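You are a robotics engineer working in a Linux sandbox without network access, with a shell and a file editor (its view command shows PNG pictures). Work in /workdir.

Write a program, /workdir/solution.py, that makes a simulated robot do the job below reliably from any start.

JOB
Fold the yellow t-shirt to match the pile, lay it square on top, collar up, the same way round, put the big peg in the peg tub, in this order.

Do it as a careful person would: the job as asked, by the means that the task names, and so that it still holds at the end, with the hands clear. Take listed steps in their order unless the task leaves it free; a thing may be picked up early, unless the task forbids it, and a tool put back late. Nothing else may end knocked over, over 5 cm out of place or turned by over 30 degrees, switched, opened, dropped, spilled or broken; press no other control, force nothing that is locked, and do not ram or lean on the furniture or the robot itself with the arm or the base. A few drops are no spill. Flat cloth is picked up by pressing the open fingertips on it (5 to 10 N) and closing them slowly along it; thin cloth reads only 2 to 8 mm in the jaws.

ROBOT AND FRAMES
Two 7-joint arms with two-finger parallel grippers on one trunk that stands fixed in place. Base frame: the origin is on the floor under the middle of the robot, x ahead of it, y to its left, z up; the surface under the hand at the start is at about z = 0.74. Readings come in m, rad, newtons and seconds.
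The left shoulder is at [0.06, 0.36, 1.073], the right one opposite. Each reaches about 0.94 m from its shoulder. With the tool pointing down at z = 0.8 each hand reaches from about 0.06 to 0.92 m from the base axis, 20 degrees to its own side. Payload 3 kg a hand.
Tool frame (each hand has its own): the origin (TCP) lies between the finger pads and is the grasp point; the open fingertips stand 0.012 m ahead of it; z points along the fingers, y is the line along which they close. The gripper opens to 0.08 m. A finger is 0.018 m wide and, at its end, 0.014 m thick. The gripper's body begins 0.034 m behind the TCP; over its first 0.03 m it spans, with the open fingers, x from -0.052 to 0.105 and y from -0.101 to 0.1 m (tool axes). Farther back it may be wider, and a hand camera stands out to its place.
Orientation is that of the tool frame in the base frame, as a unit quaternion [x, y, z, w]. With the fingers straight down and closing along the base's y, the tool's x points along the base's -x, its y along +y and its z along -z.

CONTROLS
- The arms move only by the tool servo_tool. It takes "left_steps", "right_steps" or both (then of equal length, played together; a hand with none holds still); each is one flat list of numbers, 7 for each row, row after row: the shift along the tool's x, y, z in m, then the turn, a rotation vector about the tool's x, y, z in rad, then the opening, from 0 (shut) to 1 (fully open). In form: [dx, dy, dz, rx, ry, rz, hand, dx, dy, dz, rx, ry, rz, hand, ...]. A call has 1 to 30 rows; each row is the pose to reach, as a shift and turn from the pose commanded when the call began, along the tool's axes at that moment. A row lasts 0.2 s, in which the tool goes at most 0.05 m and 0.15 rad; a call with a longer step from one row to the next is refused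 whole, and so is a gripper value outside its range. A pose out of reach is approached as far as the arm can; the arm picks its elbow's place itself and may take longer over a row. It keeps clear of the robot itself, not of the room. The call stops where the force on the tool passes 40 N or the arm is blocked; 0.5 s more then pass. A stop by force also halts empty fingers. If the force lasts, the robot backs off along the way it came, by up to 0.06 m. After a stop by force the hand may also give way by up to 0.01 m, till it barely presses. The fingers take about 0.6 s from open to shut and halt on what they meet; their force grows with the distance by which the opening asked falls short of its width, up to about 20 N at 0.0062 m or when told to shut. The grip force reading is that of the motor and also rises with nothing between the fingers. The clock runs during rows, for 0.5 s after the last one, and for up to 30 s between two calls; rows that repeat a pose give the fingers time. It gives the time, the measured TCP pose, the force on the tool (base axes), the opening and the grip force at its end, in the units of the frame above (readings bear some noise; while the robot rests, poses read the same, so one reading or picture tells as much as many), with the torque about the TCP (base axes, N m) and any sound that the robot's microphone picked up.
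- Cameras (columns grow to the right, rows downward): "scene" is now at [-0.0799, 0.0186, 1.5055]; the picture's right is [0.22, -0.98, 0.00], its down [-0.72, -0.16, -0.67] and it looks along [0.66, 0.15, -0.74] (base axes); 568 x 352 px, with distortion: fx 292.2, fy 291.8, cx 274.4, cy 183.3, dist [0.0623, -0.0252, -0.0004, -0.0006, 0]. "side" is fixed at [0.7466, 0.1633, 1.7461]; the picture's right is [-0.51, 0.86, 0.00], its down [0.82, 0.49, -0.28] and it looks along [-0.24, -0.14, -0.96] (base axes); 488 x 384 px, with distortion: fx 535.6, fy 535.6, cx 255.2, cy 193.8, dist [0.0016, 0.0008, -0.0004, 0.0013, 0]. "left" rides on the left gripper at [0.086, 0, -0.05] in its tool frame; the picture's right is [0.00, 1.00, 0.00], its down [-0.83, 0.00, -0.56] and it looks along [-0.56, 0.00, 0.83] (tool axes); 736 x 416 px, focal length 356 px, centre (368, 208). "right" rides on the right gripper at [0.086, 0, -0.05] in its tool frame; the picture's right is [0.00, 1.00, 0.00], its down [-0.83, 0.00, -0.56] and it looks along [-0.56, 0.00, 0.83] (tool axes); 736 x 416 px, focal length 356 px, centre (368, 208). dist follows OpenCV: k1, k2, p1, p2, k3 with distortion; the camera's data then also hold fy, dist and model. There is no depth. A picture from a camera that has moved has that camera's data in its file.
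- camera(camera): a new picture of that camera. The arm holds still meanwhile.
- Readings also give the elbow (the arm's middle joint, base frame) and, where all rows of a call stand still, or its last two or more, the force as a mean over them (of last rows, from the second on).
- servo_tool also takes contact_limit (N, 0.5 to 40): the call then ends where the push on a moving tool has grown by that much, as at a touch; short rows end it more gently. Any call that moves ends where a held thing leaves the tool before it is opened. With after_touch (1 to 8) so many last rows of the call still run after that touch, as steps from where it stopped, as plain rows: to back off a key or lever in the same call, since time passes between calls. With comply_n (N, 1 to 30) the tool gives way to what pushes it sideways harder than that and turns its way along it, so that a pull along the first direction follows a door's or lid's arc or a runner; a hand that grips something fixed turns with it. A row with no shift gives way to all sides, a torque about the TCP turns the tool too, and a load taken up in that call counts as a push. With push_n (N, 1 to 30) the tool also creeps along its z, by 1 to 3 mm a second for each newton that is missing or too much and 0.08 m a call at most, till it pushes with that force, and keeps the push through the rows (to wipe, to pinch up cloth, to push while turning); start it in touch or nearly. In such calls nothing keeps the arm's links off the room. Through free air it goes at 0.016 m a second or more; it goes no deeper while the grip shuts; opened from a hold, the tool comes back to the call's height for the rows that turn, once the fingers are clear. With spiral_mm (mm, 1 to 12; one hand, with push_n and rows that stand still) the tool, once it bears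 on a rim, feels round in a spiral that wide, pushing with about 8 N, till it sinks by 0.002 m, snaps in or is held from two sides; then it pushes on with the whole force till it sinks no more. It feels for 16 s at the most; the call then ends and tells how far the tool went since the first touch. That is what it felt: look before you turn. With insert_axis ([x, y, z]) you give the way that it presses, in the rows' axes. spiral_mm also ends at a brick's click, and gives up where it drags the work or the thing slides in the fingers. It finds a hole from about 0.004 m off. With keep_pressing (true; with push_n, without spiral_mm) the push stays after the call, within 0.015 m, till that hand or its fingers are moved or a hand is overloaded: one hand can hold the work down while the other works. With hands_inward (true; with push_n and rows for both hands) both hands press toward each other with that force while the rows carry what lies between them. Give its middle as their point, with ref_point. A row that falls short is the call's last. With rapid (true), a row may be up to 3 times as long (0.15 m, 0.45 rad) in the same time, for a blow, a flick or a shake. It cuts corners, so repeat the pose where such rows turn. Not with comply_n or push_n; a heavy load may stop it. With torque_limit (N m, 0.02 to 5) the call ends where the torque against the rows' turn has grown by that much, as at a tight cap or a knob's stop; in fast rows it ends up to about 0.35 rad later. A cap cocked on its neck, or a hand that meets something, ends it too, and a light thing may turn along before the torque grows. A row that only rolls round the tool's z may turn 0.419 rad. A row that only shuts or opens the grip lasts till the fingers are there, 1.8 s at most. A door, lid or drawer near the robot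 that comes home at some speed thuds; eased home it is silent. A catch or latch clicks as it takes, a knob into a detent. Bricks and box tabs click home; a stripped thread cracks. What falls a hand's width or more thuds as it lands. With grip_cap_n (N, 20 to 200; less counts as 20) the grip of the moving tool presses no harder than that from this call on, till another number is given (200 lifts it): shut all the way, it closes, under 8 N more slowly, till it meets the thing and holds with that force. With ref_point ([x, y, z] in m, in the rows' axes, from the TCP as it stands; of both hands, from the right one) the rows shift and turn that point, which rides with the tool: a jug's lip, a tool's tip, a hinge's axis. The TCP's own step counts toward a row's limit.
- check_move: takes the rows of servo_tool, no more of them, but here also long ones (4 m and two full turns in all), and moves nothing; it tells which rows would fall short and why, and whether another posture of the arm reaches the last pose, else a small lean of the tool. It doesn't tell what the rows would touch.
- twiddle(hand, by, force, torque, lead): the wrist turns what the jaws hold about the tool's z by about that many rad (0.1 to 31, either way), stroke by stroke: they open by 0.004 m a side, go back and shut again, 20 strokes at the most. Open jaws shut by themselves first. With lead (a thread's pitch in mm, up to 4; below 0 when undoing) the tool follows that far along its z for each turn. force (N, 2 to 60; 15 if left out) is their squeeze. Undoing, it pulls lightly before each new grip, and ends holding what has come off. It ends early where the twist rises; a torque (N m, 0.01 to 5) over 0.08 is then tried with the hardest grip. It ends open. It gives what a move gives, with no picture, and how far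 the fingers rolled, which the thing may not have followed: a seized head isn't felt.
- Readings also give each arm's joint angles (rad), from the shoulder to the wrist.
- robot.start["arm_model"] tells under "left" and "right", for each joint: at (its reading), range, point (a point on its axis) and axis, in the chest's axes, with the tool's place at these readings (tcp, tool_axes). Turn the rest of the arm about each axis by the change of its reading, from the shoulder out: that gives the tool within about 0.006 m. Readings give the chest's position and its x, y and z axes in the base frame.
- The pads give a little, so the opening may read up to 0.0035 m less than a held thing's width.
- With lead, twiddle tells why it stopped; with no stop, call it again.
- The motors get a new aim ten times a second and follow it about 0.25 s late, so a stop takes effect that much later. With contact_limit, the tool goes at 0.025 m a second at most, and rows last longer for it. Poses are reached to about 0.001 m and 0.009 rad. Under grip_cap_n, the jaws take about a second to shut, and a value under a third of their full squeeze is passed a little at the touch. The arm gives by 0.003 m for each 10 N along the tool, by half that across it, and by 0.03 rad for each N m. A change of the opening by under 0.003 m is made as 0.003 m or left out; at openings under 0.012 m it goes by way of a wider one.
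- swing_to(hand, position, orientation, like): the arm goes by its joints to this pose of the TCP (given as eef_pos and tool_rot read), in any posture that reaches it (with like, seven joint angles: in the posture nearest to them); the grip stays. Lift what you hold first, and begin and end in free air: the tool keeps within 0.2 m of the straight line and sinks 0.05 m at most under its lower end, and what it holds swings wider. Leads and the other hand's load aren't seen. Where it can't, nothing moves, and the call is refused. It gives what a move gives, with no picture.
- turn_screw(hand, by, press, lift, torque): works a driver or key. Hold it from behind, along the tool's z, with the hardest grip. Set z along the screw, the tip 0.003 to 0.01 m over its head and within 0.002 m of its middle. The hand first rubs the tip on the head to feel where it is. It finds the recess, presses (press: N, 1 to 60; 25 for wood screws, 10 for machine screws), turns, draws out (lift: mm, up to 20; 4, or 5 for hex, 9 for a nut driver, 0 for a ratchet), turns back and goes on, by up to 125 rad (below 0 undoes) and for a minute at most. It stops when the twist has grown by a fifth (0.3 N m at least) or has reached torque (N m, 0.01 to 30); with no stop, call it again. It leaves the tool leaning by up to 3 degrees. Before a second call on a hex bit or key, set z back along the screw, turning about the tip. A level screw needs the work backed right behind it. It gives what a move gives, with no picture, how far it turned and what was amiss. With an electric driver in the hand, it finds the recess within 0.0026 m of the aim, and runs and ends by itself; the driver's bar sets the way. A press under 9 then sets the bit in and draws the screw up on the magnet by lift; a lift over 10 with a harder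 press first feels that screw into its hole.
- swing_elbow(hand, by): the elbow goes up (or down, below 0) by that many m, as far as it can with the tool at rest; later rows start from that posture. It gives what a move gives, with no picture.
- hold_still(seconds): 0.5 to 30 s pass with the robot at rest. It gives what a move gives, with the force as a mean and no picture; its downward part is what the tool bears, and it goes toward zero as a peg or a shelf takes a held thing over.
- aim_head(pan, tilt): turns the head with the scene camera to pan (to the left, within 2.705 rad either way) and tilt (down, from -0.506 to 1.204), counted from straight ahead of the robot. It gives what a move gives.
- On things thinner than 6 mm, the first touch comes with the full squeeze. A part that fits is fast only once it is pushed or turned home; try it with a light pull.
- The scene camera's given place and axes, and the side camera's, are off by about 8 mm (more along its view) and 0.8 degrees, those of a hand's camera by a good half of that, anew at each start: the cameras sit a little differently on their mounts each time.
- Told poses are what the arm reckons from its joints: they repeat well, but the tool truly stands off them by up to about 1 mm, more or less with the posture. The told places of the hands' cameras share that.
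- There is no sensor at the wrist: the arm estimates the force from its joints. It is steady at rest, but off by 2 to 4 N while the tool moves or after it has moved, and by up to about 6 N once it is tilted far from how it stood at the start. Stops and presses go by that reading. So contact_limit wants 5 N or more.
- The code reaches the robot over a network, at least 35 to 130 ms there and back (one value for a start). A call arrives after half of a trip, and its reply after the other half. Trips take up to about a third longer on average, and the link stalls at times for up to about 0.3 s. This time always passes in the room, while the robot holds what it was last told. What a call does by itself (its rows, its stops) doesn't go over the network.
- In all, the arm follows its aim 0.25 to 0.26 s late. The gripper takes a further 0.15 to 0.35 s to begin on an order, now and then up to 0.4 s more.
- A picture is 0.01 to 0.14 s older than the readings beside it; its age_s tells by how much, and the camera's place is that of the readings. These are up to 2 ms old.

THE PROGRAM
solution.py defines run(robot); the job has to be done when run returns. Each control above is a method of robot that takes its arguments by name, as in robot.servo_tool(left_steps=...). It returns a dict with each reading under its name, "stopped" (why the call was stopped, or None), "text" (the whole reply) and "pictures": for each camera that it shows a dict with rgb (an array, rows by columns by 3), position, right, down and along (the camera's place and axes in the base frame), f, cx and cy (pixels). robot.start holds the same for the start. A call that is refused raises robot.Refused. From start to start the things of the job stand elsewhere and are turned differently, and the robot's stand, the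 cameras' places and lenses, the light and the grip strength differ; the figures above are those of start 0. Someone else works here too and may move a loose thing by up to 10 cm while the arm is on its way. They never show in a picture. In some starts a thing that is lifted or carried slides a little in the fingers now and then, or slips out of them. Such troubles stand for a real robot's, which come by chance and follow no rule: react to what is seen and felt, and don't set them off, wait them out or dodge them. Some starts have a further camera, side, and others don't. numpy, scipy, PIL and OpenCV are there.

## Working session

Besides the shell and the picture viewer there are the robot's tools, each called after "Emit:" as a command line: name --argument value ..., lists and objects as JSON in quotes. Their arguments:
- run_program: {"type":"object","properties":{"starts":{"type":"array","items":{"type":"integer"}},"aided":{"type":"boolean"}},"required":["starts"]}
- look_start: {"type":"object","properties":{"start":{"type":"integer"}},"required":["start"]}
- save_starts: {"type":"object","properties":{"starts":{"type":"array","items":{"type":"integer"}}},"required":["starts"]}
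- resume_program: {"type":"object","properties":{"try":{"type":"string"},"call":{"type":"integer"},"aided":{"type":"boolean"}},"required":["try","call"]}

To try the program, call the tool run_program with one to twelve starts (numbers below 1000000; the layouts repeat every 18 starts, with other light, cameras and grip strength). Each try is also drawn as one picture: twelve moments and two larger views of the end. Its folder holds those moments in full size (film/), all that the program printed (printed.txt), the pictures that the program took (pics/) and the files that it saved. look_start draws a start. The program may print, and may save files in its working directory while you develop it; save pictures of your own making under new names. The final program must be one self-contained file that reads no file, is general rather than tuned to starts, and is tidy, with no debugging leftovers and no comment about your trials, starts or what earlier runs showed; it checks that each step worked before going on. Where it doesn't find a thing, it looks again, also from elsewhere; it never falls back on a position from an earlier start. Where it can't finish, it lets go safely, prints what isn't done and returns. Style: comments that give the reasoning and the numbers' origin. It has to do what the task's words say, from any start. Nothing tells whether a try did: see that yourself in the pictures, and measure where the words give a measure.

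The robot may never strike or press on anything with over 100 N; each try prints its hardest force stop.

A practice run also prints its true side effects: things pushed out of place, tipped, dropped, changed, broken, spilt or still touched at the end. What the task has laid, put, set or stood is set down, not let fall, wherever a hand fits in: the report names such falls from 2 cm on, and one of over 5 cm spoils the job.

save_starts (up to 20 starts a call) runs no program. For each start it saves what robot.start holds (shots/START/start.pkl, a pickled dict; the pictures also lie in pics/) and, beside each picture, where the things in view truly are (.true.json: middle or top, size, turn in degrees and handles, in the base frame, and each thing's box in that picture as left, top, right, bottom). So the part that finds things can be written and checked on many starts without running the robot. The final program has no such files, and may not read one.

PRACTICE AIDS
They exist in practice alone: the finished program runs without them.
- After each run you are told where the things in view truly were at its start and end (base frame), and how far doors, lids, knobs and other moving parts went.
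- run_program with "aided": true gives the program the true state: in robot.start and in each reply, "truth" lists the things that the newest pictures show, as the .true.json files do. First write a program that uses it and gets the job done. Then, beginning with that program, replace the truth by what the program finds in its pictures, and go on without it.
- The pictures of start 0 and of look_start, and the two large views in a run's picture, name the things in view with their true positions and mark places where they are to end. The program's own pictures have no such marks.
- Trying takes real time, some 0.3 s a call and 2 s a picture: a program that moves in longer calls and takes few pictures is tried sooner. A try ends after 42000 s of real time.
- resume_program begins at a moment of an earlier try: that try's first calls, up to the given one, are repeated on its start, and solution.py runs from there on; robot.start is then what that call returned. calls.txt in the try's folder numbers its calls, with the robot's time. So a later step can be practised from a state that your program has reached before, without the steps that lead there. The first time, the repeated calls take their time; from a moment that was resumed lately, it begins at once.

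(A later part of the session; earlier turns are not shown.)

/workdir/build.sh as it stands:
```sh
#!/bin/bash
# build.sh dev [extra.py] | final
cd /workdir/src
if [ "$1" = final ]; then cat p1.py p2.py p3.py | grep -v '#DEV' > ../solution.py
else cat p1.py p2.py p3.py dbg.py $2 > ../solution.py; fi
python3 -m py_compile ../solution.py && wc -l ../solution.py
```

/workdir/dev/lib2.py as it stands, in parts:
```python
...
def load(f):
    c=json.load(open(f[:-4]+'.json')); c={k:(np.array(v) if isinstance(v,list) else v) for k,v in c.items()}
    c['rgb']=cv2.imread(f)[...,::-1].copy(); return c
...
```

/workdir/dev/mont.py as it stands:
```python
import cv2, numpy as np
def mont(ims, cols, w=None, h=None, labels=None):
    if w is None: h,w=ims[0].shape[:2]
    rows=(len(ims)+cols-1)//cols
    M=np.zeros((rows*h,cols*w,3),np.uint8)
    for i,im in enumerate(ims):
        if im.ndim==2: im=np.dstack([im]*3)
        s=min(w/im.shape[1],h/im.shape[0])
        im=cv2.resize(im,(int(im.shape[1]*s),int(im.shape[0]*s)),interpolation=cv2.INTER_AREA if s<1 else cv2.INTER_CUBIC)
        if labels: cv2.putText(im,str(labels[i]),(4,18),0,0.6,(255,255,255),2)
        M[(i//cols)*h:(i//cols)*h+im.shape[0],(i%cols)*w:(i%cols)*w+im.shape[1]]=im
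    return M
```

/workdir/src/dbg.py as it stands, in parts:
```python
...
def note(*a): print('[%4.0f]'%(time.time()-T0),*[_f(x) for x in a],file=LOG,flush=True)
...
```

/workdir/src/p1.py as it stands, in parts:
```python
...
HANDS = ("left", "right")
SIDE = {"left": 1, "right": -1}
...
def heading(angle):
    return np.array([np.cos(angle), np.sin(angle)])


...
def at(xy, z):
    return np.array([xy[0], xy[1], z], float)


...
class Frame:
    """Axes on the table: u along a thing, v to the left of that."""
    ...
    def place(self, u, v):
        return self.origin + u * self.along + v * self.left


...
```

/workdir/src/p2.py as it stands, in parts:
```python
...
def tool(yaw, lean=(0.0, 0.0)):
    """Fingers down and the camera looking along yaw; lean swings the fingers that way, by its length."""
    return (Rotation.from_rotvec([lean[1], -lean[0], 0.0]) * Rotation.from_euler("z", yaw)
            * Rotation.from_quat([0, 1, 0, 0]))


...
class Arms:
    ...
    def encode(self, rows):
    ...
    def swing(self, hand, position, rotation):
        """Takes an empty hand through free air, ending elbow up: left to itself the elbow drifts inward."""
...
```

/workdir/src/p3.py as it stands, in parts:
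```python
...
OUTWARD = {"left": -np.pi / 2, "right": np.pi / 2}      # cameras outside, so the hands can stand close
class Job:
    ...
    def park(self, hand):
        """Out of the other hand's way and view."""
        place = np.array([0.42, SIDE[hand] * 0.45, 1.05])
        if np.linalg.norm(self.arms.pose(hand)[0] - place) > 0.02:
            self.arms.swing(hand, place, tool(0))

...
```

```bash
cd /workdir; sed -n 300,580p src/p3.py; cat src/x_stack.py; cat dev/lg.sh; cat dev/sum.py; cat dev/st.py
```

```text
        for hand, u in (("left", -0.022), ("right", -0.335)):
            # Closing across the edge takes a narrow ridge and leaves no lump.
            v = side_edge(cloth, frame, u, side) - side * 0.012
            spots[hand] = (frame.place(u, v), tool_at(hand, frame.place(u, v), yaw, True), -out)
        self.pinch(spots, 0.028)
        starts = {h: arms.pose(h)[0][:2] for h in HANDS}
        for hand in HANDS:
            # The inner finger has drawn the shirt 0.012 m outward, and the fold forms halfway along the travel.
            radii[hand] = side * (frame.local(starts[hand])[1] - line) - 0.012

        def arcs(height, lean):
            ways = {}
            for hand, radius in radii.items():
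                hinge = starts[hand] + (slide - radius) * out
                stations = []
                if slide:       # high enough for the fingers to pass over the pile
                    high = self.pile_top + FINGERTIP + 0.011
                    stations = [(starts[hand] + min(0.01, slide) * out, high - 0.01, 0),
                                (starts[hand] + (slide - 0.012) * out, high, 0)]
                for t in np.linspace(1.3 if slide else 0.35, np.pi, 8):
                    slack = 1 - 0.1 * abs(np.sin(2 * t))
                    stations.append((hinge + slack * radius * np.cos(t) * out,
                                     TABLE_Z + 0.014 + slack * min(radius, height) * np.sin(t) + 0.008 * t / np.pi,
                                     lean * np.sin(t) if hand == "right" else 0))
                ways[hand] = [(at(xy, z), Rotation.from_rotvec([a, 0, 0]) * tool_at(hand, xy, yaw, True))
                              for xy, z, a in stations]
            return ways

        # On the left side the right wrist passes under the left forearm: low, and leaning if need be.
        choices = [arcs(*shape) for shape in ((0.08, 0), (0.07, 0.35), (0.05, 0.45))]
        arms.carry(next((ways for ways in choices if arms.can_move(ways)), choices[-1]), 0.03)
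        self.release(HANDS, -out)
        # The left forearm lies over the right hand: it goes up first.
        left, right = arms.pose("left")[0], arms.pose("right")[0]
        arms.move({"left": [(at(left, 0.92),), (None,)], "right": [(right + [0, 0, 0.02],), ((0.42, -0.08, 0.9), tool(0))]})

    def fold_right(self, cloth, hem):
        # The right hand reaches the left sleeve only with the shirt's middle at y = 0.12 or less.
        slide = max(hem.place(-0.3, 0)[1] - np.clip(self.pile_edge + 0.17, 0.09, 0.12), 0.03)
        self.folding = Frame(hem.place(0, -slide), hem.along)
        self.fold_side(cloth, hem, -1, -self.half, slide)

    def fold_further(self, cloth):
        """The second fold, or the way onto the pile. False if the shirt is not fit for either."""
        right, left = (folded_edge(cloth, self.folding, side) for side in (-1, 1))
        if right is None:
            return False
        frame = Frame(right.place(0, self.half), right.along)
        widths = np.array([side_edge(cloth, frame, u, 1) + self.half for u in (-0.03, -0.2, -0.38)])
        tips, collar, misfit = find_collar(cloth, frame)
        note("widths", widths, "collar", tips, collar, misfit, "yaw", np.degrees(bearing(frame.along))) #DEV
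        if -tips < SHIRT_LENGTH - 0.02:
            return False
        if np.all(np.abs(widths[:2] - self.half - BODY_WIDTH / 2) < 0.025):
            # An error of the first fold is shared between the width and the collar's place.
            self.fold_side(cloth, frame, 1, self.half + np.clip(collar, -0.01, 0.01))
            return True
        if left is None or np.abs(widths - self.pile_width).max() > 0.022:
            return False
        self.stack(cloth, Frame((left.origin + right.origin) / 2, left.along + right.along), widths[-1])
        return True

    # ------------------------------------------------------------ onto the pile

    def stack(self, cloth, frame, width):
        arms = self.arms
        self.find_pile(self.look("right", self.pile.origin + 0.04 * AHEAD, 1.2), self.pile_face)
        tips, collar, _ = find_collar(cloth, frame)
        # Both pinches lie level with each other, or the strip would hang askew.
        shift, spacing, yaw = np.clip(collar, -0.01, 0.01) / 2, np.clip(width - 0.045, 0.125, 0.15), bearing(frame.along)
        u = np.mean([collar_edge(cloth, frame, shift + s * spacing / 2) for s in (1, -1)]) + V["depth"]
        self.pinch({h: (frame.place(u, shift + SIDE[h] * spacing / 2), tool(yaw + OUTWARD[h], V["scoop"] * frame.along), frame.along)
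                    for h in HANDS}, V["opening"])
        middle = np.mean([arms.pose(h)[0][:2] for h in HANDS], axis=0)
        hanging = -frame.local(middle)[0] - V["opening"] / 2
        pile, top, far = self.pile, self.pile_top, self.pile_length / 2
        end = far - (-tips - hanging)
        land = far - V["land"]
        lower = land + far + 0.015
        up = top + hanging + 0.004
        note("hanging", hanging, "end", end, "spacing", spacing, "shift", shift) #DEV
        arms.carry(self.side_by_side([(middle + 0.08 * frame.along, 0.90), (middle + 0.2 * frame.along, 1.12),
                                      (middle + 0.2 * frame.along, up + 0.04)], spacing, yaw))
        yaw = bearing(pile.along)
        arms.carry(self.side_by_side([(pile.place(land + 0.02, shift), up + 0.04)] * 8, spacing, yaw), 0.03)
        peek(self) #DEV
        arms.carry(self.side_by_side([(pile.place(land + 0.02, shift), up + 0.02),
                                      (pile.place(land - lower, shift), up - lower)], spacing, yaw), 0.025)
        peek(self) #DEV
        upper, turn = hanging - lower, land - lower
        stations = [(pile.place(turn + (end - turn) * np.sin(t) * (1 - 0.1 * np.sin(2 * t)), shift),
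                     top + V["z"] + (upper - 0.026) * np.cos(t) * (1 - 0.1 * np.sin(2 * t))) for t in np.linspace(0.25, np.pi / 2, 6)]
        arms.carry(self.side_by_side(stations, spacing, yaw), 0.025)
        peek(self) #DEV
        arms.work_jaws(dict.fromkeys(HANDS, V["open"]), count=3)
        peek(self) #DEV
        arms.move(self.side_by_side([(pile.place(end + V["sweep"], shift), top + V["z"]),
                                     (pile.place(end + V["sweep"] + 0.02, shift), top + 0.07)], spacing, yaw), 0.012)
        self.stacked = True
        self.look("right", pile.origin + 0.04 * AHEAD, 1.15)

    # ------------------------------------------------------------ the peg

    def see_peg_and_tub(self):
        """Looks from above, and from further places till both are found."""
        self.peg = self.tub = None
        for hand, xy in (("right", (0.62, -0.24)), ("right", (0.58, -0.42)), ("right", (0.62, -0.05)),
                         ("left", (0.60, 0.20))):
            camera = self.look(hand, xy, 1.22)
            self.peg = self.peg or find_peg(camera, self.over_table(0))
            self.tub = find_tub(camera, self.over_table(0.02)) if self.tub is None else self.tub
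            if self.peg and self.tub is not None:
                note("peg", self.peg.origin, np.degrees(bearing(self.peg.along)), "tub", self.tub) #DEV
                return
        raise Setback("the peg is not in sight" if self.peg is None else "the tub is not in sight")

    def peg_in_tub(self):
        return np.linalg.norm(self.peg.origin - self.tub) < TUB_RADIUS - 0.015

    def clear_pose(self, hand, xy, yaws, stack_top, floor=TABLE_Z):
        """The most upright pose with the fingers round a peg at xy and the hand clear of pile and tub, or None."""
        body, fingers = hand_hull(PEG_OPENING)
        out, options = xy - SHOULDER[hand], []
        for yaw in yaws:
            awkward = abs(easy_yaw(hand, xy, yaw) - yaw + 1) % (2 * np.pi) > 2
            for lean in [np.zeros(2)] + [size * heading(yaw + k * np.pi / 8)
                                         for size in (0.1, 0.2, 0.3, 0.45, 0.6) for k in range(16)]:
                rotation = tool(yaw, lean)
                roll = abs(rotation.as_matrix()[2, 1])      # both fingers have to get down beside the peg
                if roll > 0.22 or np.linalg.norm(out) > 0.795 + 0.17 * lean @ unit(out):
                    continue
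                # The fingertips stay 5 mm over the floor, their lowest corner 1 mm.
                position = at(xy, floor + max(FINGERTIP + 0.005, 0.001 - rotation.apply(fingers)[:, 2].min()))
                points = position + rotation.apply(body if floor > TABLE_Z else np.vstack([body, fingers]))
                by_tub = np.linalg.norm(points[:, :2] - self.tub, axis=1) < TUB_RADIUS + 0.012
                under = np.where(self.on_pile(points[:, :2], 0.025), stack_top, np.where(by_tub, TUB_RIM, 0))
                room = min((points[:, 2] - under).min(), points[:len(body), 2].min() - TABLE_Z - 0.01)
                if room > 0:
                    cost = np.linalg.norm(lean) + 2 * roll + 0.3 * awkward - 40 * min(room, 0.006)
                    options.append((cost, position, rotation))
        for _, position, rotation in sorted(options, key=lambda option: option[0])[:8]:
            if self.arms.posture(hand, position, rotation)[1] < 0.002:
                return position, rotation
        return None

    def grip_pose(self, hand, stack_top):
        yaw = bearing(self.peg.along)
        return self.clear_pose(hand, self.peg.origin, (yaw, yaw + np.pi), stack_top)

    def take_peg(self, hand, stack_top):
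        """Grips the peg. It is looked at again from close by, as it may have been moved meanwhile."""
        arms = self.arms
        for attempt in range(4):
            pose = self.grip_pose(hand, stack_top)
            if pose is None:
                raise Setback("there is no room for the hand at the peg")
            position, rotation = pose
            if attempt == 0:
                arms.rise()
                self.park("left" if hand == "right" else "right")
            if attempt == 0 or (arms.pose(hand)[1].inv() * rotation).magnitude() > 1:
                arms.rise()
                arms.swing(hand, at(position, 0.90), rotation)
            arms.move({hand: [(at(position, 0.85), rotation, 0.05)]})
            aimed, self.peg = self.peg, find_peg(arms.picture(hand), self.over_table(0))
            if self.peg is None:
                raise Setback("the peg is no longer where it was")
            note("peg close", self.peg.origin, np.degrees(bearing(self.peg.along))) #DEV
            if np.linalg.norm(self.peg.origin - aimed.origin) < 0.008 and abs(self.peg.along @ aimed.along) > 0.99:
                break
        else:
            raise Setback("the peg does not lie still")
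        position = at(self.peg.origin, position[2])
        arms.move({hand: [(at(position, max(position[2] + 0.045, stack_top - 0.02)), None, PEG_OPENING)]}, 0.025)
        arms.move({hand: [(position,)]}, contact_limit=6)
        if arms.pose(hand)[0][2] > position[2] + 0.006:
            raise Setback("the hand met something on its way to the peg")
        arms.work_jaws({hand: 0}, count=7, grip_cap_n=20)
        if not 0.008 < arms.gap(hand) < 0.028:
            raise Setback("the fingers missed the peg")

    def set_down(self, hand, position):
        """Lowers the held peg till it stands, and leaves straight up with the jaws just open enough."""
        arms = self.arms
        arms.move({hand: [(position - [0, 0, 0.002],)]}, contact_limit=6)
        if arms.pose(hand)[0][2] > position[2] + 0.015:
            raise Setback("the peg met something on its way down")
        arms.work_jaws({hand: arms.gap(hand) + 0.014})
        arms.rise()

    def peg_aside(self, hand, stack_top):
        """Moves the peg to the nearest place out of the shirt's way where the hand will get at it later."""
        places = GRID[::10, ::10][self.over_table(-0.07)[::10, ::10]]
        places = places[(places[:, 1] < -0.1) & ~self.on_pile(places, 0.13)
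                        & (np.linalg.norm(places - self.tub, axis=1) > TUB_RADIUS + 0.1)
                        & (np.linalg.norm(places - SHOULDER["right"], axis=1) < 0.74)]
        places = sorted(places, key=lambda xy: np.linalg.norm(xy - self.peg.origin))
        self.take_peg(hand, stack_top)
        arms = self.arms
        position, rotation = arms.pose(hand)
        yaw = bearing(-rotation.apply([1, 0, 0]))
        for xy in places[:40]:
            goal = self.clear_pose(hand, xy, yaw + np.array([0, 0.6, -0.6, 1.2, -1.2]), self.pile_top + SHIRT_THICKNESS)
            if goal:
                break
        else:
            goal = position, rotation
        note("aside to", goal[0]) #DEV
        high = max(stack_top, TUB_RIM) - 0.01
        arms.carry({hand: [(at(position, high),), (at(goal[0], high), goal[1])]}, 0.03)
        self.set_down(hand, goal[0])

    def clear_peg(self):
        """The peg must neither lie under the shirt nor be shut in by the finished pile."""
        for _ in range(4):
            try:
                self.see_peg_and_tub()
                in_lane = self.peg.origin[1] + PEG_LENGTH / 2 * abs(self.peg.along[1]) > -0.03
                if self.peg_in_tub() or not in_lane and self.grip_pose("right", self.pile_top + SHIRT_THICKNESS):
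                    return
                self.peg_aside("right" if self.grip_pose("right", self.pile_top) else "left", self.pile_top)
            except Setback as why:
                note("SETBACK", why) #DEV
                self.let_go()

    def peg_to_tub(self):
        arms, stack_top = self.arms, self.pile_top + SHIRT_THICKNESS
        self.see_peg_and_tub()
        if self.peg_in_tub():
            return True
        if not self.grip_pose("right", stack_top):
            self.peg_aside("left", stack_top)
            return False
        self.take_peg("right", stack_top)
        arms.carry({"right": [(at(arms.pose("right")[0], 0.83),)]}, 0.025)
        for _ in range(3):
            yaw = bearing(-arms.pose("right")[1].apply([1, 0, 0]))
            yaws = sorted(np.arange(-1.2, 3.2, 0.2) + bearing(self.tub - SHOULDER["right"]), key=lambda a: abs(a - yaw))
            goal = self.clear_pose("right", self.tub, yaws, stack_top, TUB_FLOOR)
            if goal is None:
                raise Setback("there is no room for the hand at the tub")
            arms.carry({"right": self.turning_way(at(goal[0], 0.84), goal[1])}, 0.03)
            aimed, self.tub = self.tub, find_tub(arms.picture("right"), self.over_table(0.02))
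            note("tub close", self.tub if self.tub is not None else None) #DEV
            if self.tub is None or np.linalg.norm(self.tub - aimed) < 0.01:
                break
        self.set_down("right", goal[0])
        return False

    def turning_way(self, position, rotation):
        """The right hand's way to a pose, turning through the middle of the wrist's range."""
        start, turned = self.arms.pose("right")
        middle = bearing(position[:2] - SHOULDER["right"]) + np.pi / 4
        offs = [(bearing(-r.apply([1, 0, 0])) - middle + np.pi) % (2 * np.pi) - np.pi for r in (turned, rotation)]
        return [((start + position) / 2, tool_at("right", (start + position) / 2, middle + np.mean(offs))), (position, rotation)]


def run(robot):
    job = Job(robot)
    job.survey()
    job.clear_peg()
    for _ in range(9):
        try:
            image, cloth = job.see_shirt()
            checkpoint(job, "step") #DEV
            if not (job.folding and job.fold_further(cloth)):
                job.folding = None
                job.spread_further(image, cloth)
        except Setback as why:
            note("SETBACK", why) #DEV
            job.let_go()
        if job.stacked:
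            break
    for _ in range(6):
        try:
            if job.peg_to_tub():
                break
        except Setback as why:
            note("SETBACK", why) #DEV
            job.let_go()

def run(robot):
    job = restore(robot,'021_start181')
    try:
        cloth = job.see_shirt()[1]
        frame = Frame((0.782,0.09),AHEAD)
        left, right = job.strip_edge(cloth, frame, 1), job.strip_edge(cloth, frame, -1)
        frame = Frame((left.origin + right.origin) / 2, left.along + right.along)
        job.stack(cloth, frame, side_edge(cloth, frame, -0.38, 1) - side_edge(cloth, frame, -0.38, -1))
    except Setback as why:
        note("SETBACK", why)
#!/bin/bash
# lg.sh run from to : compact log
grep -v "   T \[\|TRUTH" /workdir/runs/$1/log.txt | sed -e 's/^\[ *[0-9]*\] *//' -e 's/  */ /g' -e 's/\[ /[/g' -e 's/ \]/]/g' | awk -v a=$2 -v b=$3 '{if (match($0,/t=[0-9.]+/)) t=substr($0,RSTART+2,RLENGTH-2)+0; if (t>=a && t<=b) print}' | cut -c1-${4:-260}
import sys,re,glob
for d in sorted(glob.glob(f'/workdir/runs/{sys.argv[1]}_start*')):
    if len(sys.argv)>2 and d.split('start')[-1] not in sys.argv[2:]: continue
    out=[];prev=''
    for l in open(d+'/log.txt'):
        l=re.sub(r'^\[ *\d+\] *','',l.strip())
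        if l.startswith('CHECK'): out.append('\n  @'+l.split('t=')[1].split('.')[0])
        elif l.startswith('SETB'):
            m=re.search(r'\| ([^|]*)$',prev); out.append('!!'+l[8:60]+' <'+(re.sub(r'out of reach, approached as far as the arm can: ','',m.group(1))[:110] if m else '')+'>')
        elif l.startswith(('flat','widths','hanging','hem','tab ','stack','swing refused','N ')): out.append(re.sub(r'(\.\d{3})\d',r'\1',l).replace('0.','.')[:100 if l[0]!='t' else 15])
        if l.startswith(('move','swing t')): prev=l
    print(d.split('start')[-1],' '.join(out))
exec(open('/workdir/dev/lib2.py').read())
ims=[]
for run in sys.argv[1:]:
    T=things(int(run.split('start')[1]))['folded yellow t-shirt']; p=T['c']
    0 and os.system(f"/workdir/dev/lg.sh {run} 0 900 | grep 'hanging\\|SETB'; grep TRUTH /workdir/runs/{run}/log.txt | tail -5 | cut -c14-")
    for f in pics(run,'scene')[-3:]:
        c=load(f); q=to_pixel(c,p[:2],0.82).astype(int); im=cv2.copyMakeBorder(c['rgb'],90,90,90,90,0)
        ims.append(cv2.resize(im[q[1]+15:q[1]+165,q[0]+15:q[0]+165],(300,300),interpolation=cv2.INTER_CUBIC))
    c=load([f for f in pics(run,'right') if f>pics(run,'scene')[-1]][0]); im=hi(c,p[0]-0.15,p[0]+0.15,p[1]-0.15,p[1]+0.15,0.001,0.795)
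    fr=Frame(p[:2],heading(np.radians(T['yaw']+90)))
    cv2.polylines(im,[np.array([((p[:2]+0.15-fr.place(a*.1145,b*.0945))/0.001)[::-1] for a,b in((1,1),(1,-1),(-1,-1),(-1,1))]).astype(int)],True,(255,255,255),1)
    ims.append(im)
save('a',mont(ims,4,300,300))
```

```bash
cd /workdir; dev/lg.sh 023_start555 40 75 330 | head -40; cat dev/lib2.py; python3 - <<'E'
import pickle
s=pickle.load(open('/workdir/shots/0/start.pkl','rb'))
import numpy as np
np.set_printoptions(precision=3,suppress=True)
m=s['arm_model']['left']
for k in m: print(k,np.array(m[k]))
E
```

```text
move t=40.3 l [0.42 0.449 1.05] F[-1 0 1] o79.9 g0 q[-0.2 -0.5 -0. -0.]| r [0.593 -0.012 0.802] F[-1 0 1] o36.0 g0 q[0.6 0.7 0. -0.]| 
move t=42.6 l [0.42 0.449 1.05] F[-1 0 1] o79.9 g0 q[-0.2 -0.5 -0. -0.]| r [0.593 -0.012 0.757] F[1 0 0] o36.0 g0 q[0.6 0.8 0. -0.]| 
move t=45.8 l [0.421 0.449 1.05] F[-1 0 1] o79.9 g0 q[-0.2 -0.5 -0. -0.]| r [0.593 -0.012 0.757] F[0 0 0] o16.2 g18 q[0.6 0.8 0. -0.]| 
aside to [0.6100 -0.1100 0.7570]
move t=47.4 l [0.421 0.45 1.049] F[-1 0 0] o79.9 g0 q[-0.2 -0.5 -0. -0.]| r [0.611 -0.11 0.78] F[1 0 -1] o16.2 g19 q[0.4 0.6 0. -0.]| 
move t=49.3 l [0.42 0.449 1.05] F[0 0 0] o79.9 g0 q[-0.2 -0.5 -0. -0.]| r [0.609 -0.11 0.757] F[0 0 2] o16.2 g18 q[0.4 0.7 0. -0.]| stopped in row 1 (right hand): the force on the tool changed by as much as was asked; the 
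move t=51.3 l [0.421 0.449 1.05] F[0 0 0] o79.9 g0 q[-0.2 -0.5 -0. -0.]| r [0.609 -0.11 0.757] F[0 -1 1] o30.2 g0 q[0.4 0.7 0. -0.]| 
move t=52.6 l [0.421 0.449 1.049] F[2 -1 0] o79.9 g0 q[-0.2 -0.5 -0. -0.]| r [0.61 -0.11 0.9] F[0 0 0] o30.2 g0 q[0.4 0.4 0. -0.]| 
swing t=55.3 l [0.421 0.449 1.05] F[0 0 0] o79.9 g0 q[-0.2 -0.5 -0. -0.]| r [0.62 -0.24 1.22] F[0 0 2] o30.2 g0 q[0.2 0.4 -0.1 0.1]| 
move t=57.4 l [0.421 0.449 1.05] F[0 0 0] o79.9 g0 q[-0.2 -0.5 -0. -0.]| r [0.62 -0.24 1.22] F[-1 1 1] o79.9 g0 q[0.2 0.4 -0.1 0.1]| 
peg [0.6086 -0.1108] 18.4348 tub [0.5809 -0.3694]
swing t=61.0 l [0.42 0.449 1.049] F[0 0 0] o79.9 g0 q[-0.2 -0.5 -0. -0.]| r [0.42 -0.45 1.05] F[-2 0 -1] o79.9 g0 q[-0.2 -0.5 -0. -0.]| 
swing t=63.9 l [0.541 0.219 1.27] F[1 -1 -1] o79.9 g0 q[0.2 0.2 0. 0.1]| r [0.42 -0.45 1.05] F[-1 -2 0] o79.9 g0 q[-0.2 -0.5 -0. -0.]| 
CHECKPOINT step t=63.9
hem score 0.0045
swing t=68.2 l [0.344 0.331 0.88] F[1 -1 0] o79.9 g0 q[0.2 -0.3 -0. -0.4]| r [0.42 -0.45 1.05] F[0 -1 2] o79.9 g0 q[-0.2 -0.5 -0. -0.]| 
move t=69.6 l [0.344 0.33 0.785] F[0 0 0] o24.1 g0 q[0.1 0.1 -0. -0.8]| r [0.42 -0.45 1.05] F[0 0 1] o79.9 g0 q[-0.2 -0.5 -0. -0.]| 
move t=71.2 l [0.345 0.33 0.761] F[2 0 0] o24.1 g0 q[0.2 0.2 -0.1 -0.9]| r [0.42 -0.45 1.05] F[0 -1 2] o79.9 g0 q[-0.2 -0.5 -0. -0.]| 
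move t=73.1 l [0.346 0.329 0.757] F[0 0 4] o2.5 g38 q[0.2 0.3 -0.1 -0.9]| r [0.42 -0.45 1.05] F[1 0 0] o79.9 g0 q[-0.2 -0.5 -0. -0.]| stopped in row 5 (left hand): the force on the tool passed its limit at 52 N (the readings
SETBACK a move was stopped: stopped in row 5 (left hand): the force on the tool passed its limit at 52 N (the readings are from after the stop); the commanded pose is now the measured one
import json,glob,os,sys,pickle,time
sys.path.insert(0,'/workdir/dev')
from mont import mont
def note(*a): print('   ',*a)
for _p in ('p1','p2','p3'):
    if os.path.exists(f'/workdir/src/{_p}.py'): exec(open(f'/workdir/src/{_p}.py').read())
def load(f):
    c=json.load(open(f[:-4]+'.json')); c={k:(np.array(v) if isinstance(v,list) else v) for k,v in c.items()}
    c['rgb']=cv2.imread(f)[...,::-1].copy(); return c
def save(name,im): cv2.imwrite('/workdir/pics/'+name+'.jpg',np.clip(im,0,255).astype(np.uint8)[...,::-1],[1,90])
def pics(run,cam=''): return [f for f in sorted(glob.glob(f'/workdir/runs/{run}/pics/*{cam}.png')) if '/000_' not in f]
def px(xy): return tuple(((MAP_CORNER-np.asarray(xy)[:2])/CELL)[::-1].round().astype(int).tolist())
def crop(im,x0=0.18,x1=0.85,y0=-0.15,y1=0.75):
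    (c0,r0),(c1,r1)=px([x1,y1]),px([x0,y0]); return np.clip(im[max(r0,0):r1,max(c0,0):c1],0,255).astype(np.uint8)
def hi(c,x0,x1,y0,y1,res=0.001,z=0.744):
    xs=np.arange(x1,x0,-res); ys=np.arange(y1,y0,-res); Y,X=np.meshgrid(ys,xs)
    uv=to_pixel(c,np.dstack([X,Y]),z).astype(np.float32)
    return cv2.remap(c['rgb'],uv[...,0],uv[...,1],cv2.INTER_CUBIC)
def things(st):
    T={}
    for f in glob.glob(f'/workdir/shots/{st%18}/pics/*.true.json'):
        j=json.load(open(f)); j=j['things'] if isinstance(j,dict) else j
        for t in j:
            c=t.get('centre') or t.get('top')
            if (t['name'] not in T or c[2]>T[t['name']]['c'][2]): T[t['name']]=dict(t,c=np.array(c))
    return T
at [ 0.096 -0.331  0.103  2.621  0.045  0.849  0.165]
range [[-2.862  2.862]
 [-1.728  1.728]
 [-2.862  2.862]
 [ 0.105  3.037]
 [-2.862  2.862]
 [-0.576  3.124]
 [-3.648  2.077]]
point [[ 0.06   0.36   0.   ]
 [ 0.06   0.36   0.   ]
 [-0.042  0.37   0.299]
 [ 0.034  0.354  0.326]
 [ 0.372  0.294  0.134]
 [ 0.372  0.294  0.134]
 [ 0.459  0.28   0.027]]
axis [[ 0.     0.    -1.   ]
 [ 0.096  0.995  0.   ]
 [ 0.323 -0.031 -0.946]
 [ 0.192  0.981  0.033]
 [-0.741  0.123  0.66 ]
 [ 0.163  0.987 -0.   ]
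 [-0.     0.     1.   ]]
slides [False False False False False False False]
tcp [ 0.459  0.28  -0.073]
tool_axes [[-1.    -0.001 -0.   ]
 [-0.001  1.    -0.   ]
 [ 0.    -0.    -1.   ]]
```

```bash
cd /workdir; dev/lg.sh 023_start555 73 125 120 | head -30; grep -h "passed its limit" runs/*/log.txt | wc -l;  grep "passed its limit" runs/*/log.txt | cut -c1-200
```

```text
move t=73.1 l [0.346 0.329 0.757] F[0 0 4] o2.5 g38 q[0.2 0.3 -0.1 -0.9]| r [0.42 -0.45 1.05] F[1 0 0] o79.9 g0 q[-0.2 -
SETBACK a move was stopped: stopped in row 5 (left hand): the force on the tool passed its limit at 52 N (the readings a
move t=75.9 l [0.346 0.329 0.757] F[2 0 1] o34.6 g0 q[0.2 0.3 -0.1 -0.9]| r [0.42 -0.45 1.05] F[0 -1 1] o79.9 g0 q[-0.2 
move t=77.2 l [0.345 0.329 0.899] F[2 1 0] o34.6 g0 q[0.2 -0.4 0. -0.4]| r [0.42 -0.45 1.05] F[0 -1 0] o79.9 g0 q[-0.2 -
swing t=80.7 l [0.54 0.22 1.27] F[1 -1 -2] o34.6 g0 q[0.2 0.2 0.1 0.1]| r [0.42 -0.45 1.05] F[0 0 0] o79.9 g0 q[-0.2 -0.
move t=82.8 l [0.541 0.22 1.27] F[1 0 -1] o79.6 g0 q[0.2 0.2 0.1 0.1]| r [0.42 -0.45 1.05] F[0 0 0] o79.9 g0 q[-0.2 -0.5
CHECKPOINT step t=82.8
hem score 0.0045
swing t=86.4 l [0.343 0.327 0.88] F[2 0 1] o79.6 g0 q[0.2 -0.3 -0. -0.4]| r [0.42 -0.45 1.05] F[0 0 0] o79.9 g0 q[-0.2 -
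move t=87.9 l [0.343 0.327 0.784] F[2 0 -1] o49.7 g0 q[0.2 0.1 -0. -0.7]| r [0.42 -0.45 1.05] F[-1 0 1] o79.9 g0 q[-0.2 
move t=89.4 l [0.342 0.327 0.761] F[2 0 -1] o23.4 g0 q[0.2 0.2 -0.1 -0.8]| r [0.42 -0.45 1.05] F[0 -1 1] o79.9 g0 q[-0.2
move t=91.0 l [0.342 0.326 0.757] F[1 0 2] o2.9 g38 q[0.2 0.2 -0.1 -0.8]| r [0.42 -0.45 1.05] F[0 -2 2] o79.9 g0 q[-0.2 
SETBACK a move was stopped: stopped in row 5 (left hand): the force on the tool passed its limit at 49 N (the readings a
move t=93.0 l [0.342 0.326 0.757] F[2 1 3] o34.6 g0 q[0.2 0.2 -0.1 -0.8]| r [0.42 -0.45 1.05] F[-1 0 1] o79.9 g0 q[-0.2 
move t=94.4 l [0.342 0.324 0.898] F[0 0 -1] o34.6 g0 q[0.2 -0.4 0. -0.3]| r [0.42 -0.45 1.05] F[-1 0 2] o79.9 g0 q[-0.2 
swing t=97.8 l [0.54 0.22 1.27] F[2 -1 -2] o34.6 g0 q[0.2 0.2 0.1 0.1]| r [0.42 -0.45 1.05] F[0 0 0] o79.9 g0 q[-0.2 -0.
move t=100.2 l [0.54 0.22 1.271] F[2 0 -1] o79.6 g0 q[0.2 0.2 0.1 0.1]| r [0.42 -0.45 1.05] F[-1 -1 0] o79.9 g0 q[-0.2 -
CHECKPOINT step t=100.2
hem score 0.0045
swing t=103.7 l [0.338 0.327 0.88] F[1 0 0] o79.6 g0 q[0.2 -0.3 -0. -0.4]| r [0.42 -0.45 1.05] F[-1 -1 0] o79.9 g0 q[-0.
move t=105.2 l [0.339 0.327 0.784] F[1 1 -1] o50.4 g0 q[0.2 0.1 -0. -0.7]| r [0.42 -0.45 1.05] F[-1 -1 -1] o79.9 g0 q[-0
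move t=106.7 l [0.339 0.326 0.76] F[2 -1 0] o25.2 g0 q[0.2 0.2 -0.1 -0.8]| r [0.42 -0.45 1.05] F[-2 -1 -1] o79.9 g0 q[-0
move t=108.5 l [0.34 0.325 0.756] F[0 0 33] o2.9 g38 q[0.2 0.3 -0.1 -0.8]| r [0.42 -0.45 1.05] F[-2 0 0] o79.9 g0 q[-0.2
move t=110.0 l [0.34 0.325 0.764] F[2 0 0] o2.9 g21 q[0.2 0.2 -0.1 -0.8]| r [0.42 -0.45 1.05] F[1 -1 0] o79.9 g0 q[-0.2 
move t=116.7 l [0.418 0.341 0.945] F[0 -1 0] o2.9 g20 q[0.3 -0.4 -0.2 -0.1]| r [0.42 -0.45 1.05] F[0 0 2] o79.9 g0 q[-0.
move t=118.0 l [0.418 0.42 0.86] F[0 -1 0] o2.9 g20 q[0.2 -0.1 -0.4 -0.1]| r [0.42 -0.45 1.05] F[0 -1 1] o79.9 g0 q[-0.2
swing t=120.3 l [0.418 0.42 0.861] F[0 0 1] o2.9 g20 q[0.2 -0.1 -0.4 -0.1]| r [0.418 -0.08 1.019] F[1 -1 -1] o79.9 g0 q[
tab 1 0.0030 0.0032 [0.5000 0.0100] [0.4900 0.0260]
swing t=122.1 l [0.419 0.42 0.861] F[1 0 0] o2.9 g20 q[0.2 -0.1 -0.4 -0.1]| r [0.49 0.026 0.88] F[-1 2 1] o79.9 g0 q[0.7
move t=123.4 l [0.418 0.42 0.861] F[1 0 0] o2.9 g20 q[0.2 -0.1 -0.4 -0.1]| r [0.49 0.026 0.785] F[-1 0 2] o54.7 g0 q[0.7
6
runs/006_start9/log.txt:[ 997] laid t=54.1 l [0.325 0.624 0.791] F[ 3. -1.  0.] o0.0 g23 | r [ 0.325 -0.138  0.794] F[-0.  1. -1.] o0.0 g23 | stopped in row 14 (right hand): the force on the tool pass
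runs/023_start554/log.txt:[ 750]   swing t=184.6 l [0.768 0.228 0.881] F[-1 -1  0] o79.6 g0 q[ 0.2  0.7 -0.   0. ]| r [0.426 0.216 0.899] F[ 0 -1  0] o23.4 g0 q[0.6 0.7 0.3 0.6]| stopped (left hand): 
runs/023_start555/log.txt:[  83]   move t=73.1 l [0.346 0.329 0.757] F[0 0 4] o2.5 g38 q[ 0.2  0.3 -0.1 -0.9]| r [ 0.42 -0.45  1.05] F[1 0 0] o79.9 g0 q[-0.2 -0.5 -0.  -0. ]| stopped in row 5 (left ha
runs/023_start555/log.txt:[  83] SETBACK a move was stopped: stopped in row 5 (left hand): the force on the tool passed its limit at 52 N (the readings are from after the stop); the commanded pose is 
runs/023_start555/log.txt:[ 183]   move t=91.0 l [0.342 0.326 0.757] F[1 0 2] o2.9 g38 q[ 0.2  0.2 -0.1 -0.8]| r [ 0.42 -0.45  1.05] F[ 0 -2  2] o79.9 g0 q[-0.2 -0.5 -0.  -0. ]| stopped in row 5 (left
runs/023_start555/log.txt:[ 183] SETBACK a move was stopped: stopped in row 5 (left hand): the force on the tool passed its limit at 49 N (the readings are from after the stop); the commanded pose is 
```

```bash
cd /workdir; python3 - <<'E'
import re,glob,numpy as np
for d in sorted(glob.glob('runs/023_start*')):
    prev={'l':None,'r':None}; out=[]
    for l in open(d+'/log.txt'):
        for h,p,F,o,g in re.findall(r' ([lr]) \[([^\]]*)\] F\[([^\]]*)\] o([\d.]+) g(\d+)',l):
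            p=np.array(p.split(),float);F=np.array(F.split(),float);o=float(o)
            if prev[h] is not None and prev[h]>12 and o<10 and p[2]<0.775: out.append('%s%.0f/%s/%.1f'%(h,F[2],g,o))
            prev[h]=o
    print(d[-3:],' '.join(out))
E
cat runs/023_start555/printed.txt | tail -5; ls runs/023_start555/pics | head -30
```

```text
540 l5/21/2.6 r3/7/4.8 r3/6/5.1 l3/21/2.9 r4/21/2.6 l4/13/3.3 r6/21/3.7 l5/14/5.3 r3/14/4.0 l8/21/2.2 r9/3/4.2 r6/21/2.2 l12/4/7.0 l12/21/4.2 r6/8/5.5 r7/21/4.8 l7/13/7.0 r4/3/3.3 r4/3/3.3 l15/4/8.8 l13/6/5.1 r9/21/5.5 l6/2/6.8 r7/10/5.7 l8/2/5.1 r8/21/5.1
541 l3/3/3.4 l2/22/2.9 l2/37/4.1 r9/19/5.3 l9/28/3.6 r3/36/2.9 l2/34/2.4 r5/34/2.9 l2/36/1.9 r7/36/4.3 l2/36/2.6 r6/36/2.2 l4/9/2.9 r7/2/4.3 l4/22/2.4 r8/28/0.0 r7/35/2.4
542 l6/37/2.1 r4/16/3.4 l4/2/6.6 r5/26/3.2 l6/18/3.6 l5/4/4.9 l5/21/2.7 r3/20/2.9 l3/24/3.1 r6/14/5.5 l4/34/2.0 r4/39/2.3 l8/39/2.0 r7/38/3.6
543 l4/34/2.7 r7/20/4.9 l3/3/6.1 r5/2/5.4 l2/20/2.5 r5/20/2.9 l2/38/3.1 r6/31/3.8 l2/23/4.7 r3/9/4.3 r4/21/3.8 l8/7/2.9 r6/8/3.6 l6/19/2.2 r7/20/2.2 l5/36/3.2 l4/28/3.8 r5/34/4.7 l0/38/3.2 r4/22/5.0 l2/20/3.6 r5/20/2.9
545 l6/39/2.7 r4/20/5.0 l4/2/6.9 r2/2/6.2 l6/20/2.9 r3/19/2.7 l4/38/1.4 r4/38/3.7 l3/15/5.0 r4/10/2.7 r6/20/2.4 l8/38/2.1 r7/33/4.2
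546 l6/44/2.3 r4/23/4.8 l4/21/5.9 r5/23/3.2 l4/39/2.5 r4/28/2.7 l2/14/3.6 r4/14/5.2 l4/43/2.3 r6/43/3.9 l8/41/3.0 r9/32/3.6
549 l2/45/2.3 r4/20/3.6 l4/18/4.0 r4/20/2.9 l3/4/2.5 r7/44/3.1 l3/18/2.2 l3/20/4.1 r5/3/5.0 r7/17/3.4 l8/45/2.0 r11/37/2.0
550 l7/19/2.9 r4/18/4.8 l4/4/6.4 r5/0/5.8 l2/17/4.2 r5/19/2.6 l4/21/2.9 r7/20/3.5 l1/26/2.6 r4/6/0.0 r6/32/3.5 l7/20/2.2 r8/28/1.9
551 l4/26/2.7 r2/2/7.5 r2/20/4.7 l2/25/3.1 r3/26/2.7 l4/26/3.4 r5/26/3.9 l3/26/3.5 r3/26/2.9 l5/23/2.0 r7/20/6.2 l4/26/2.0 r6/20/5.3 l4/18/2.0 r9/18/6.4 l6/12/4.4 r1/26/3.7 l5/20/4.0 l4/8/3.9 r3/8/3.5 l3/26/3.1 r2/26/2.9
554 l2/36/1.8 r5/20/4.0 l5/20/2.9 r5/20/2.9 l5/42/2.9 r7/30/2.5 l4/2/8.6 r4/1/7.9 l2/18/4.3 r3/35/0.0 r3/20/4.0 l6/45/1.8 r9/30/2.2 l11/30/3.2 l-1/17/2.9 l0/45/1.8
555 l4/38/2.5 l2/38/2.9 l33/38/2.9 r4/0/9.7 l4/20/4.0 r5/20/2.9 l4/16/2.9 r4/23/4.3 l5/19/5.0 r4/33/1.8 l9/2/0.4 r8/38/2.2 l8/20/2.9
557 l6/20/2.5 r4/4/6.9 r4/22/3.7 l6/2/7.2 r4/0/7.3 l4/21/3.4 r4/21/2.5 l5/27/4.0 r6/20/4.5
000_left.json
000_left.png
000_right.json
000_right.png
000_scene.json
000_scene.png
000_side.json
000_side.png
005_left.json
005_left.png
008_left.json
008_left.png
010_left.json
010_left.png
016_right.json
016_right.png
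019_right.json
019_right.png
021_right.json
021_right.png
024_right.json
024_right.png
027_right.json
027_right.png
041_right.json
041_right.png
045_left.json
045_left.png
057_left.json
057_left.png
```

```bash
cd /workdir; cat > src/x_reach.py <<'E'

PILES=[(.41,-.269,-2),(.459,-.298,3),(.467,-.334,6),(.364,-.337,2),(.46,-.277,5),(.52,-.198,2),(.46,-.225,5),(.459,-.281,-4),(.424,-.367,0),(.402,-.166,-13),(.415,-.152,-1),(.403,-.406,2),(.37,-.244,3),(.399,-.242,2),(.367,-.24,7),(.369,-.32,2),(.352,-.332,2),(.52,-.155,2)]
import re
def verdict(arms,rows):
    t=arms.robot.check_move(**arms.encode(rows))['text']
    if 'short' not in t: return 'ok',t
    code=''
    for k,c in (('other arm','A'),("robot's body",'B'),('joint','J'),('itself','S')):
        if k in t: code+=c
    return code or '?',t
def run(robot):
    job=Job(robot); arms=job.arms
    arms.swing('right',(0.37,0.03,0.9),tool(OUTWARD['right']))
    arms.swing('left',(0.37,0.17,0.9),tool(OUTWARD['left']))
    seen=set()
    for i,(x,y,a) in enumerate(PILES):
        pile=Frame((x,y),heading(np.radians(a))); out=[]
        for X0 in (0.36,0.42,0.48):
          for splay in (0,0.2,0.35):
            rows={}
            for h in HANDS:
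                rows[h]=[]
                st=[(np.array([0.57,0.1]),1.12),(np.array([0.57,0.1]),1.22)]+[(pile.place(u,0),z) for u,z in ((0.07,1.22),(0.0,1.13),(-0.06,1.07),(-0.125,1.0),(-0.08,0.985),(-0.04,0.95),(0,0.915),(0.055,0.85),(0.07,0.812),(0.12,0.812))]
                for xy,z in st:
                    p=xy+SIDE[h]*0.07*pile.left
                    back=np.arcsin(np.clip((X0-xy[0])/0.23,0,0.9))
                    rows[h].append((at(p,z),Rotation.from_rotvec(at(back*pile.left,0))*tool(np.radians(a)+OUTWARD[h],-SIDE[h]*splay*pile.left),0.08))
            t0=time.time(); c,t=verdict(arms,rows); 
            m=re.search(r'rows? (\d+)',t)
            out.append(c+(m.group(1) if m and c!='ok' else ''))
            if c not in seen: seen.add(c); note('TEXT',c,time.time()-t0,t[:700])
        note('PILE',i,x,y,' '.join(out))
E
./build.sh dev x_reach.py
```

```text
1156 ../solution.py
```

Emit:
run_program --starts '[180]'

```text
start 180: the program ran to its end; ended at 16 s after 164 calls; force stops 0; side effects: none; picture: runs/024_start180/film.png
truly, at the start (base frame, m): yellow t-shirt middle [0.519, 0.344, 0.762], its own corners (two of the hem, then the upper outer ends) [[0.47, 0.318, 0.743], [0.523, 0.35, 0.742], [0.555, 0.283, 0.741], [0.47, 0.456, 0.742]], the middle of its top edge [0.563, 0.381, 0.742], 22% lying open; big peg middle [0.694, -0.053, 0.748], turned -11.0 degrees; peg tub top [0.65, -0.256, 0.744], turned 26.0 degrees; folded yellow t-shirt middle [0.41, -0.269, 0.771], turned -92.0 degrees; folded yellow t-shirt middle [0.409, -0.28, 0.75], turned -95.0 degrees; peg tub middle [0.65, -0.256, 0.765], turned 26.0 degrees
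truly, at the end (base frame, m): yellow t-shirt middle [0.519, 0.344, 0.762], its own corners (two of the hem, then the upper outer ends) [[0.47, 0.318, 0.743], [0.523, 0.35, 0.742], [0.555, 0.283, 0.741], [0.47, 0.456, 0.742]], the middle of its top edge [0.563, 0.381, 0.742], 22% lying open; big peg middle [0.694, -0.053, 0.748], turned -11.0 degrees; peg tub top [0.65, -0.256, 0.744], turned 26.0 degrees; folded yellow t-shirt middle [0.41, -0.269, 0.771], turned -92.0 degrees; folded yellow t-shirt middle [0.409, -0.28, 0.75], turned -95.0 degrees; peg tub middle [0.65, -0.256, 0.765], turned 26.0 degrees
```

```bash
cd /workdir; grep "TEXT\|PILE" runs/024_start180/log.txt | cut -c1-900
```

```text
[   3] TEXT J 0.3505 left hand would fall short: row 3, 4, 5, 6, 7, 8, 9, 10, 11, 12 (row 3: joint 1 at its end (1 is at the shoulder); short by 0.144 m and 0.0 rad; no clear posture reaches the last pose from here)
[   3] TEXT ok 0.1667 every row is in reach
[   5] PILE 0 0.4100 -0.2690 J3 ok ok J3 ok ok J3 ok ok
[   7] PILE 1 0.4590 -0.2980 J3 ok ok J3 ok ok J3 ok ok
[   8] TEXT ? 0.4184 left hand would fall short: row 3 (row 3: the arm is stretched; short by 0.025 m and 0.0 rad; no clear posture reaches the last pose from here)
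[  10] PILE 2 0.4670 -0.3340 J3 ?3 ok J3 ?3 ok J3 ?3 ok
[  12] PILE 3 0.3640 -0.3370 J3 ok ok J3 ok ok J3 ok ok
[  14] PILE 4 0.4600 -0.2770 J3 ok ok J3 ok ok J3 ok ok
[  17] PILE 5 0.5200 -0.1980 J3 ok ok J3 ok ok J3 ok ok
[  19] PILE 6 0.4600 -0.2250 J3 ok ok J3 ok ok J3 ok ok
[  21] PILE 7 0.4590 -0.2810 J3 ok ok J3 ok ok J3 ok ok
[  25] PILE 8 0.4240 -0.3670 J3 ?3 ok J3 ?3 ok J3 ?3 ok
[  29] PILE 9 0.4020 -0.1660 J3 ok ok J3 ok ok J3 ok ok
[  31] PILE 10 0.4150 -0.1520 J3 ok ok J3 ok ok J3 ok ok
[  35] PILE 11 0.4030 -0.4060 J3 ?3 ?3 J3 ?3 ?3 J3 ?3 ?3
[  37] PILE 12 0.3700 -0.2440 J3 ok ok J3 ok ok J3 ok ok
[  39] PILE 13 0.3990 -0.2420 J3 ok ok J3 ok ok J3 ok ok
[  42] PILE 14 0.3670 -0.2400 J3 ok ok J3 ok ok J3 ok ok
[  44] PILE 15 0.3690 -0.3200 J3 ok ok J3 ok ok J3 ok ok
[  46] PILE 16 0.3520 -0.3320 J3 ok ok J3 ok ok J3 ok ok
[  49] PILE 17 0.5200 -0.1550 J3 ok ok J3 ok ok J3 ok ok
```

```bash
cd /workdir; python3 - <<'E'
s=open('src/x_reach.py').read()
s=s[:s.index('def run')]+'''
def run(robot):
    job=Job(robot); arms=job.arms
    job.park('right')
    for hemx in (0.775,0.80,0.83):
      for mid in (0.09,0.13):
       for lx in (-0.022,):
        L=np.array([hemx+lx,mid+0.148]); R=np.array([hemx-0.335,mid+0.235]); out=[]
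        arms.swing('left',at(L,0.95),tool(0))
        arms.swing('right',(0.44,-0.05,0.88),tool(0))
        for ll in (0,0.25):
          for rl,ry in ((0,0),(0.25,0),(0.25,0.15)):
            for height,lean in ((0.08,0),(0.07,0.35)):
                rL,rR=tool(0,[ll,0]),tool(0,[rl,ry])
                rows={'left':[(at(L,0.95),rL,.03),(at(L,0.95),rL,.03),(at(L,0.785),rL,.03),(at(L,0.753),rL,.03)],'right':[(at([R[0],0.05],0.80),rR,.03),(at(R,0.785),rR,.03),(at(R,0.785),rR,.03),(at(R,0.753),rR,.03)]}
                for h,P,r in (('left',L,rL),('right',R,rR)):
                    rad=P[1]-mid-0.097
                    for t in np.linspace(0.35,np.pi,8):
                        rows[h].append((at([P[0],mid+0.097+rad*np.cos(t)],0.754+min(rad,height)*np.sin(t)),Rotation.from_rotvec([lean*np.sin(t)*(h=='right'),0,0])*r,0.))
                c,t=verdict(arms,rows); m=re.search(r'rows? (\\d+)',t)
                out.append(c+(m.group(1) if m and c!='ok' else ''))
          out.append('|')
        note('PILE',hemx,mid,' '.join(out))
'''
open('src/x_reach2.py','w').write(s)
E
./build.sh dev x_reach2.py
```

```text
1157 ../solution.py
```

Emit:
run_program --starts '[180]' --aided true

```text
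start 180: the program ran to its end; ended at 26 s after 85 calls; force stops 0; side effects: none; picture: runs/025_start180/film.png
truly, at the start (base frame, m): yellow t-shirt middle [0.519, 0.344, 0.762], its own corners (two of the hem, then the upper outer ends) [[0.47, 0.318, 0.743], [0.523, 0.35, 0.742], [0.555, 0.283, 0.741], [0.47, 0.456, 0.742]], the middle of its top edge [0.563, 0.381, 0.742], 22% lying open; big peg middle [0.694, -0.053, 0.748], turned -11.0 degrees; peg tub top [0.65, -0.256, 0.744], turned 26.0 degrees; folded yellow t-shirt middle [0.41, -0.269, 0.771], turned -92.0 degrees; folded yellow t-shirt middle [0.409, -0.28, 0.75], turned -95.0 degrees; peg tub middle [0.65, -0.256, 0.765], turned 26.0 degrees
truly, at the end (base frame, m): yellow t-shirt middle [0.519, 0.344, 0.762], its own corners (two of the hem, then the upper outer ends) [[0.47, 0.318, 0.743], [0.523, 0.35, 0.742], [0.555, 0.283, 0.741], [0.47, 0.456, 0.742]], the middle of its top edge [0.563, 0.381, 0.742], 22% lying open; big peg middle [0.694, -0.053, 0.748], turned -11.0 degrees; peg tub top [0.65, -0.256, 0.744], turned 26.0 degrees; folded yellow t-shirt middle [0.41, -0.269, 0.771], turned -92.0 degrees; folded yellow t-shirt middle [0.409, -0.28, 0.75], turned -95.0 degrees; peg tub middle [0.65, -0.256, 0.765], turned 26.0 degrees
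```

```bash
cd /workdir; grep "TEXT\|PILE" runs/025_start180/log.txt | cut -c1-900; grep -h "flat?\|widths" runs/023_start5{45,57,54,49}/log.txt | head -20
```

```text
[   6] PILE 0.7750 0.0900 ok ok ok ok ok ok | A7 ok ok ok ok ok |
[  11] PILE 0.7750 0.1300 ?2 ?2 ok ok ok ok | A10 ?2 ok ok ok ok |
[  15] PILE 0.8000 0.0900 ok ok ok ok ok ok | A11 A9 ok ok ok ok |
[  21] PILE 0.8000 0.1300 ?2 ?2 ?2 ?2 ok ok | ?2 ?2 ?2 ?2 ok ok |
[  26] PILE 0.8300 0.0900 ?2 ?2 ok ok ok ok | ?2 A9 ok ok ok ok |
[  33] PILE 0.8300 0.1300 A6 ?2 ?2 ?2 ?4 ?4 | A12 A7 ?2 ?2 ?4 ?4 |
[ 412] flat? [0.7138 0.1604] -3.0000 0.3182 collar -0.3168 -0.0450 0.0038
[ 616] flat? [0.8206 0.1902] -1.0000 0.3160 collar -0.4356 0.0030 0.0031
[ 761] widths [0.2723 0.2577 0.2883] collar -0.4394 -0.0210 0.0039 yaw -4.2616
[ 771] widths [0.2724 0.2573 0.2874] collar -0.4389 -0.0210 0.0041 yaw -4.4308
[ 780] widths [0.2717 0.2571 0.2838] collar -0.4377 -0.0210 0.0039 yaw -4.2542
[ 970] widths [0.1829 0.1848 0.1849] collar -0.4396 -0.0190 0.0032 yaw -3.2905
[ 425] flat? [0.7229 0.1779] -2.0000 0.3205 collar -0.3206 -0.0150 0.0037
[ 621] flat? [0.8260 0.2080] 0.0000 0.3160 collar -0.4391 0.0130 0.0027
[ 798] widths [0.2631 0.2615 0.2834] collar -0.4388 -0.0010 0.0026 yaw -3.2379
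[ 807] widths [0.2650 0.2614 0.2813] collar -0.4386 -0.0010 0.0028 yaw -3.2379
[ 817] widths [0.2631 0.2615 0.2834] collar -0.4389 -0.0010 0.0028 yaw -3.2379
[ 826] widths [0.2634 0.2617 0.2835] collar -0.4389 -0.0010 0.0027 yaw -3.2705
[ 837] widths [0.2650 0.2614 0.2812] collar -0.4387 -0.0010 0.0027 yaw -3.2379
[ 846] widths [0.2651 0.2615 0.2834] collar -0.4389 -0.0010 0.0027 yaw -3.2379
[ 407] flat? [0.7193 0.1692] -2.0000 0.3215 collar -0.3007 -0.0070 0.0030
[ 594] flat? [0.7856 0.1905] -1.0000 0.3195 collar -0.4426 0.0050 0.0026
[ 747] widths [0.2608 0.2624 0.2777] collar -0.4373 0.0050 0.0024 yaw -1.4849
[ 756] widths [0.2606 0.2624 0.2781] collar -0.4374 0.0050 0.0026 yaw -1.3964
[1011] widths [0.1960 0.1845 0.1761] collar -0.4394 0.0050 0.0027 yaw -3.1878
[ 496] flat? [0.7114 0.1817] -2.0000 0.3195 collar -0.3205 -0.0350 0.0040
```

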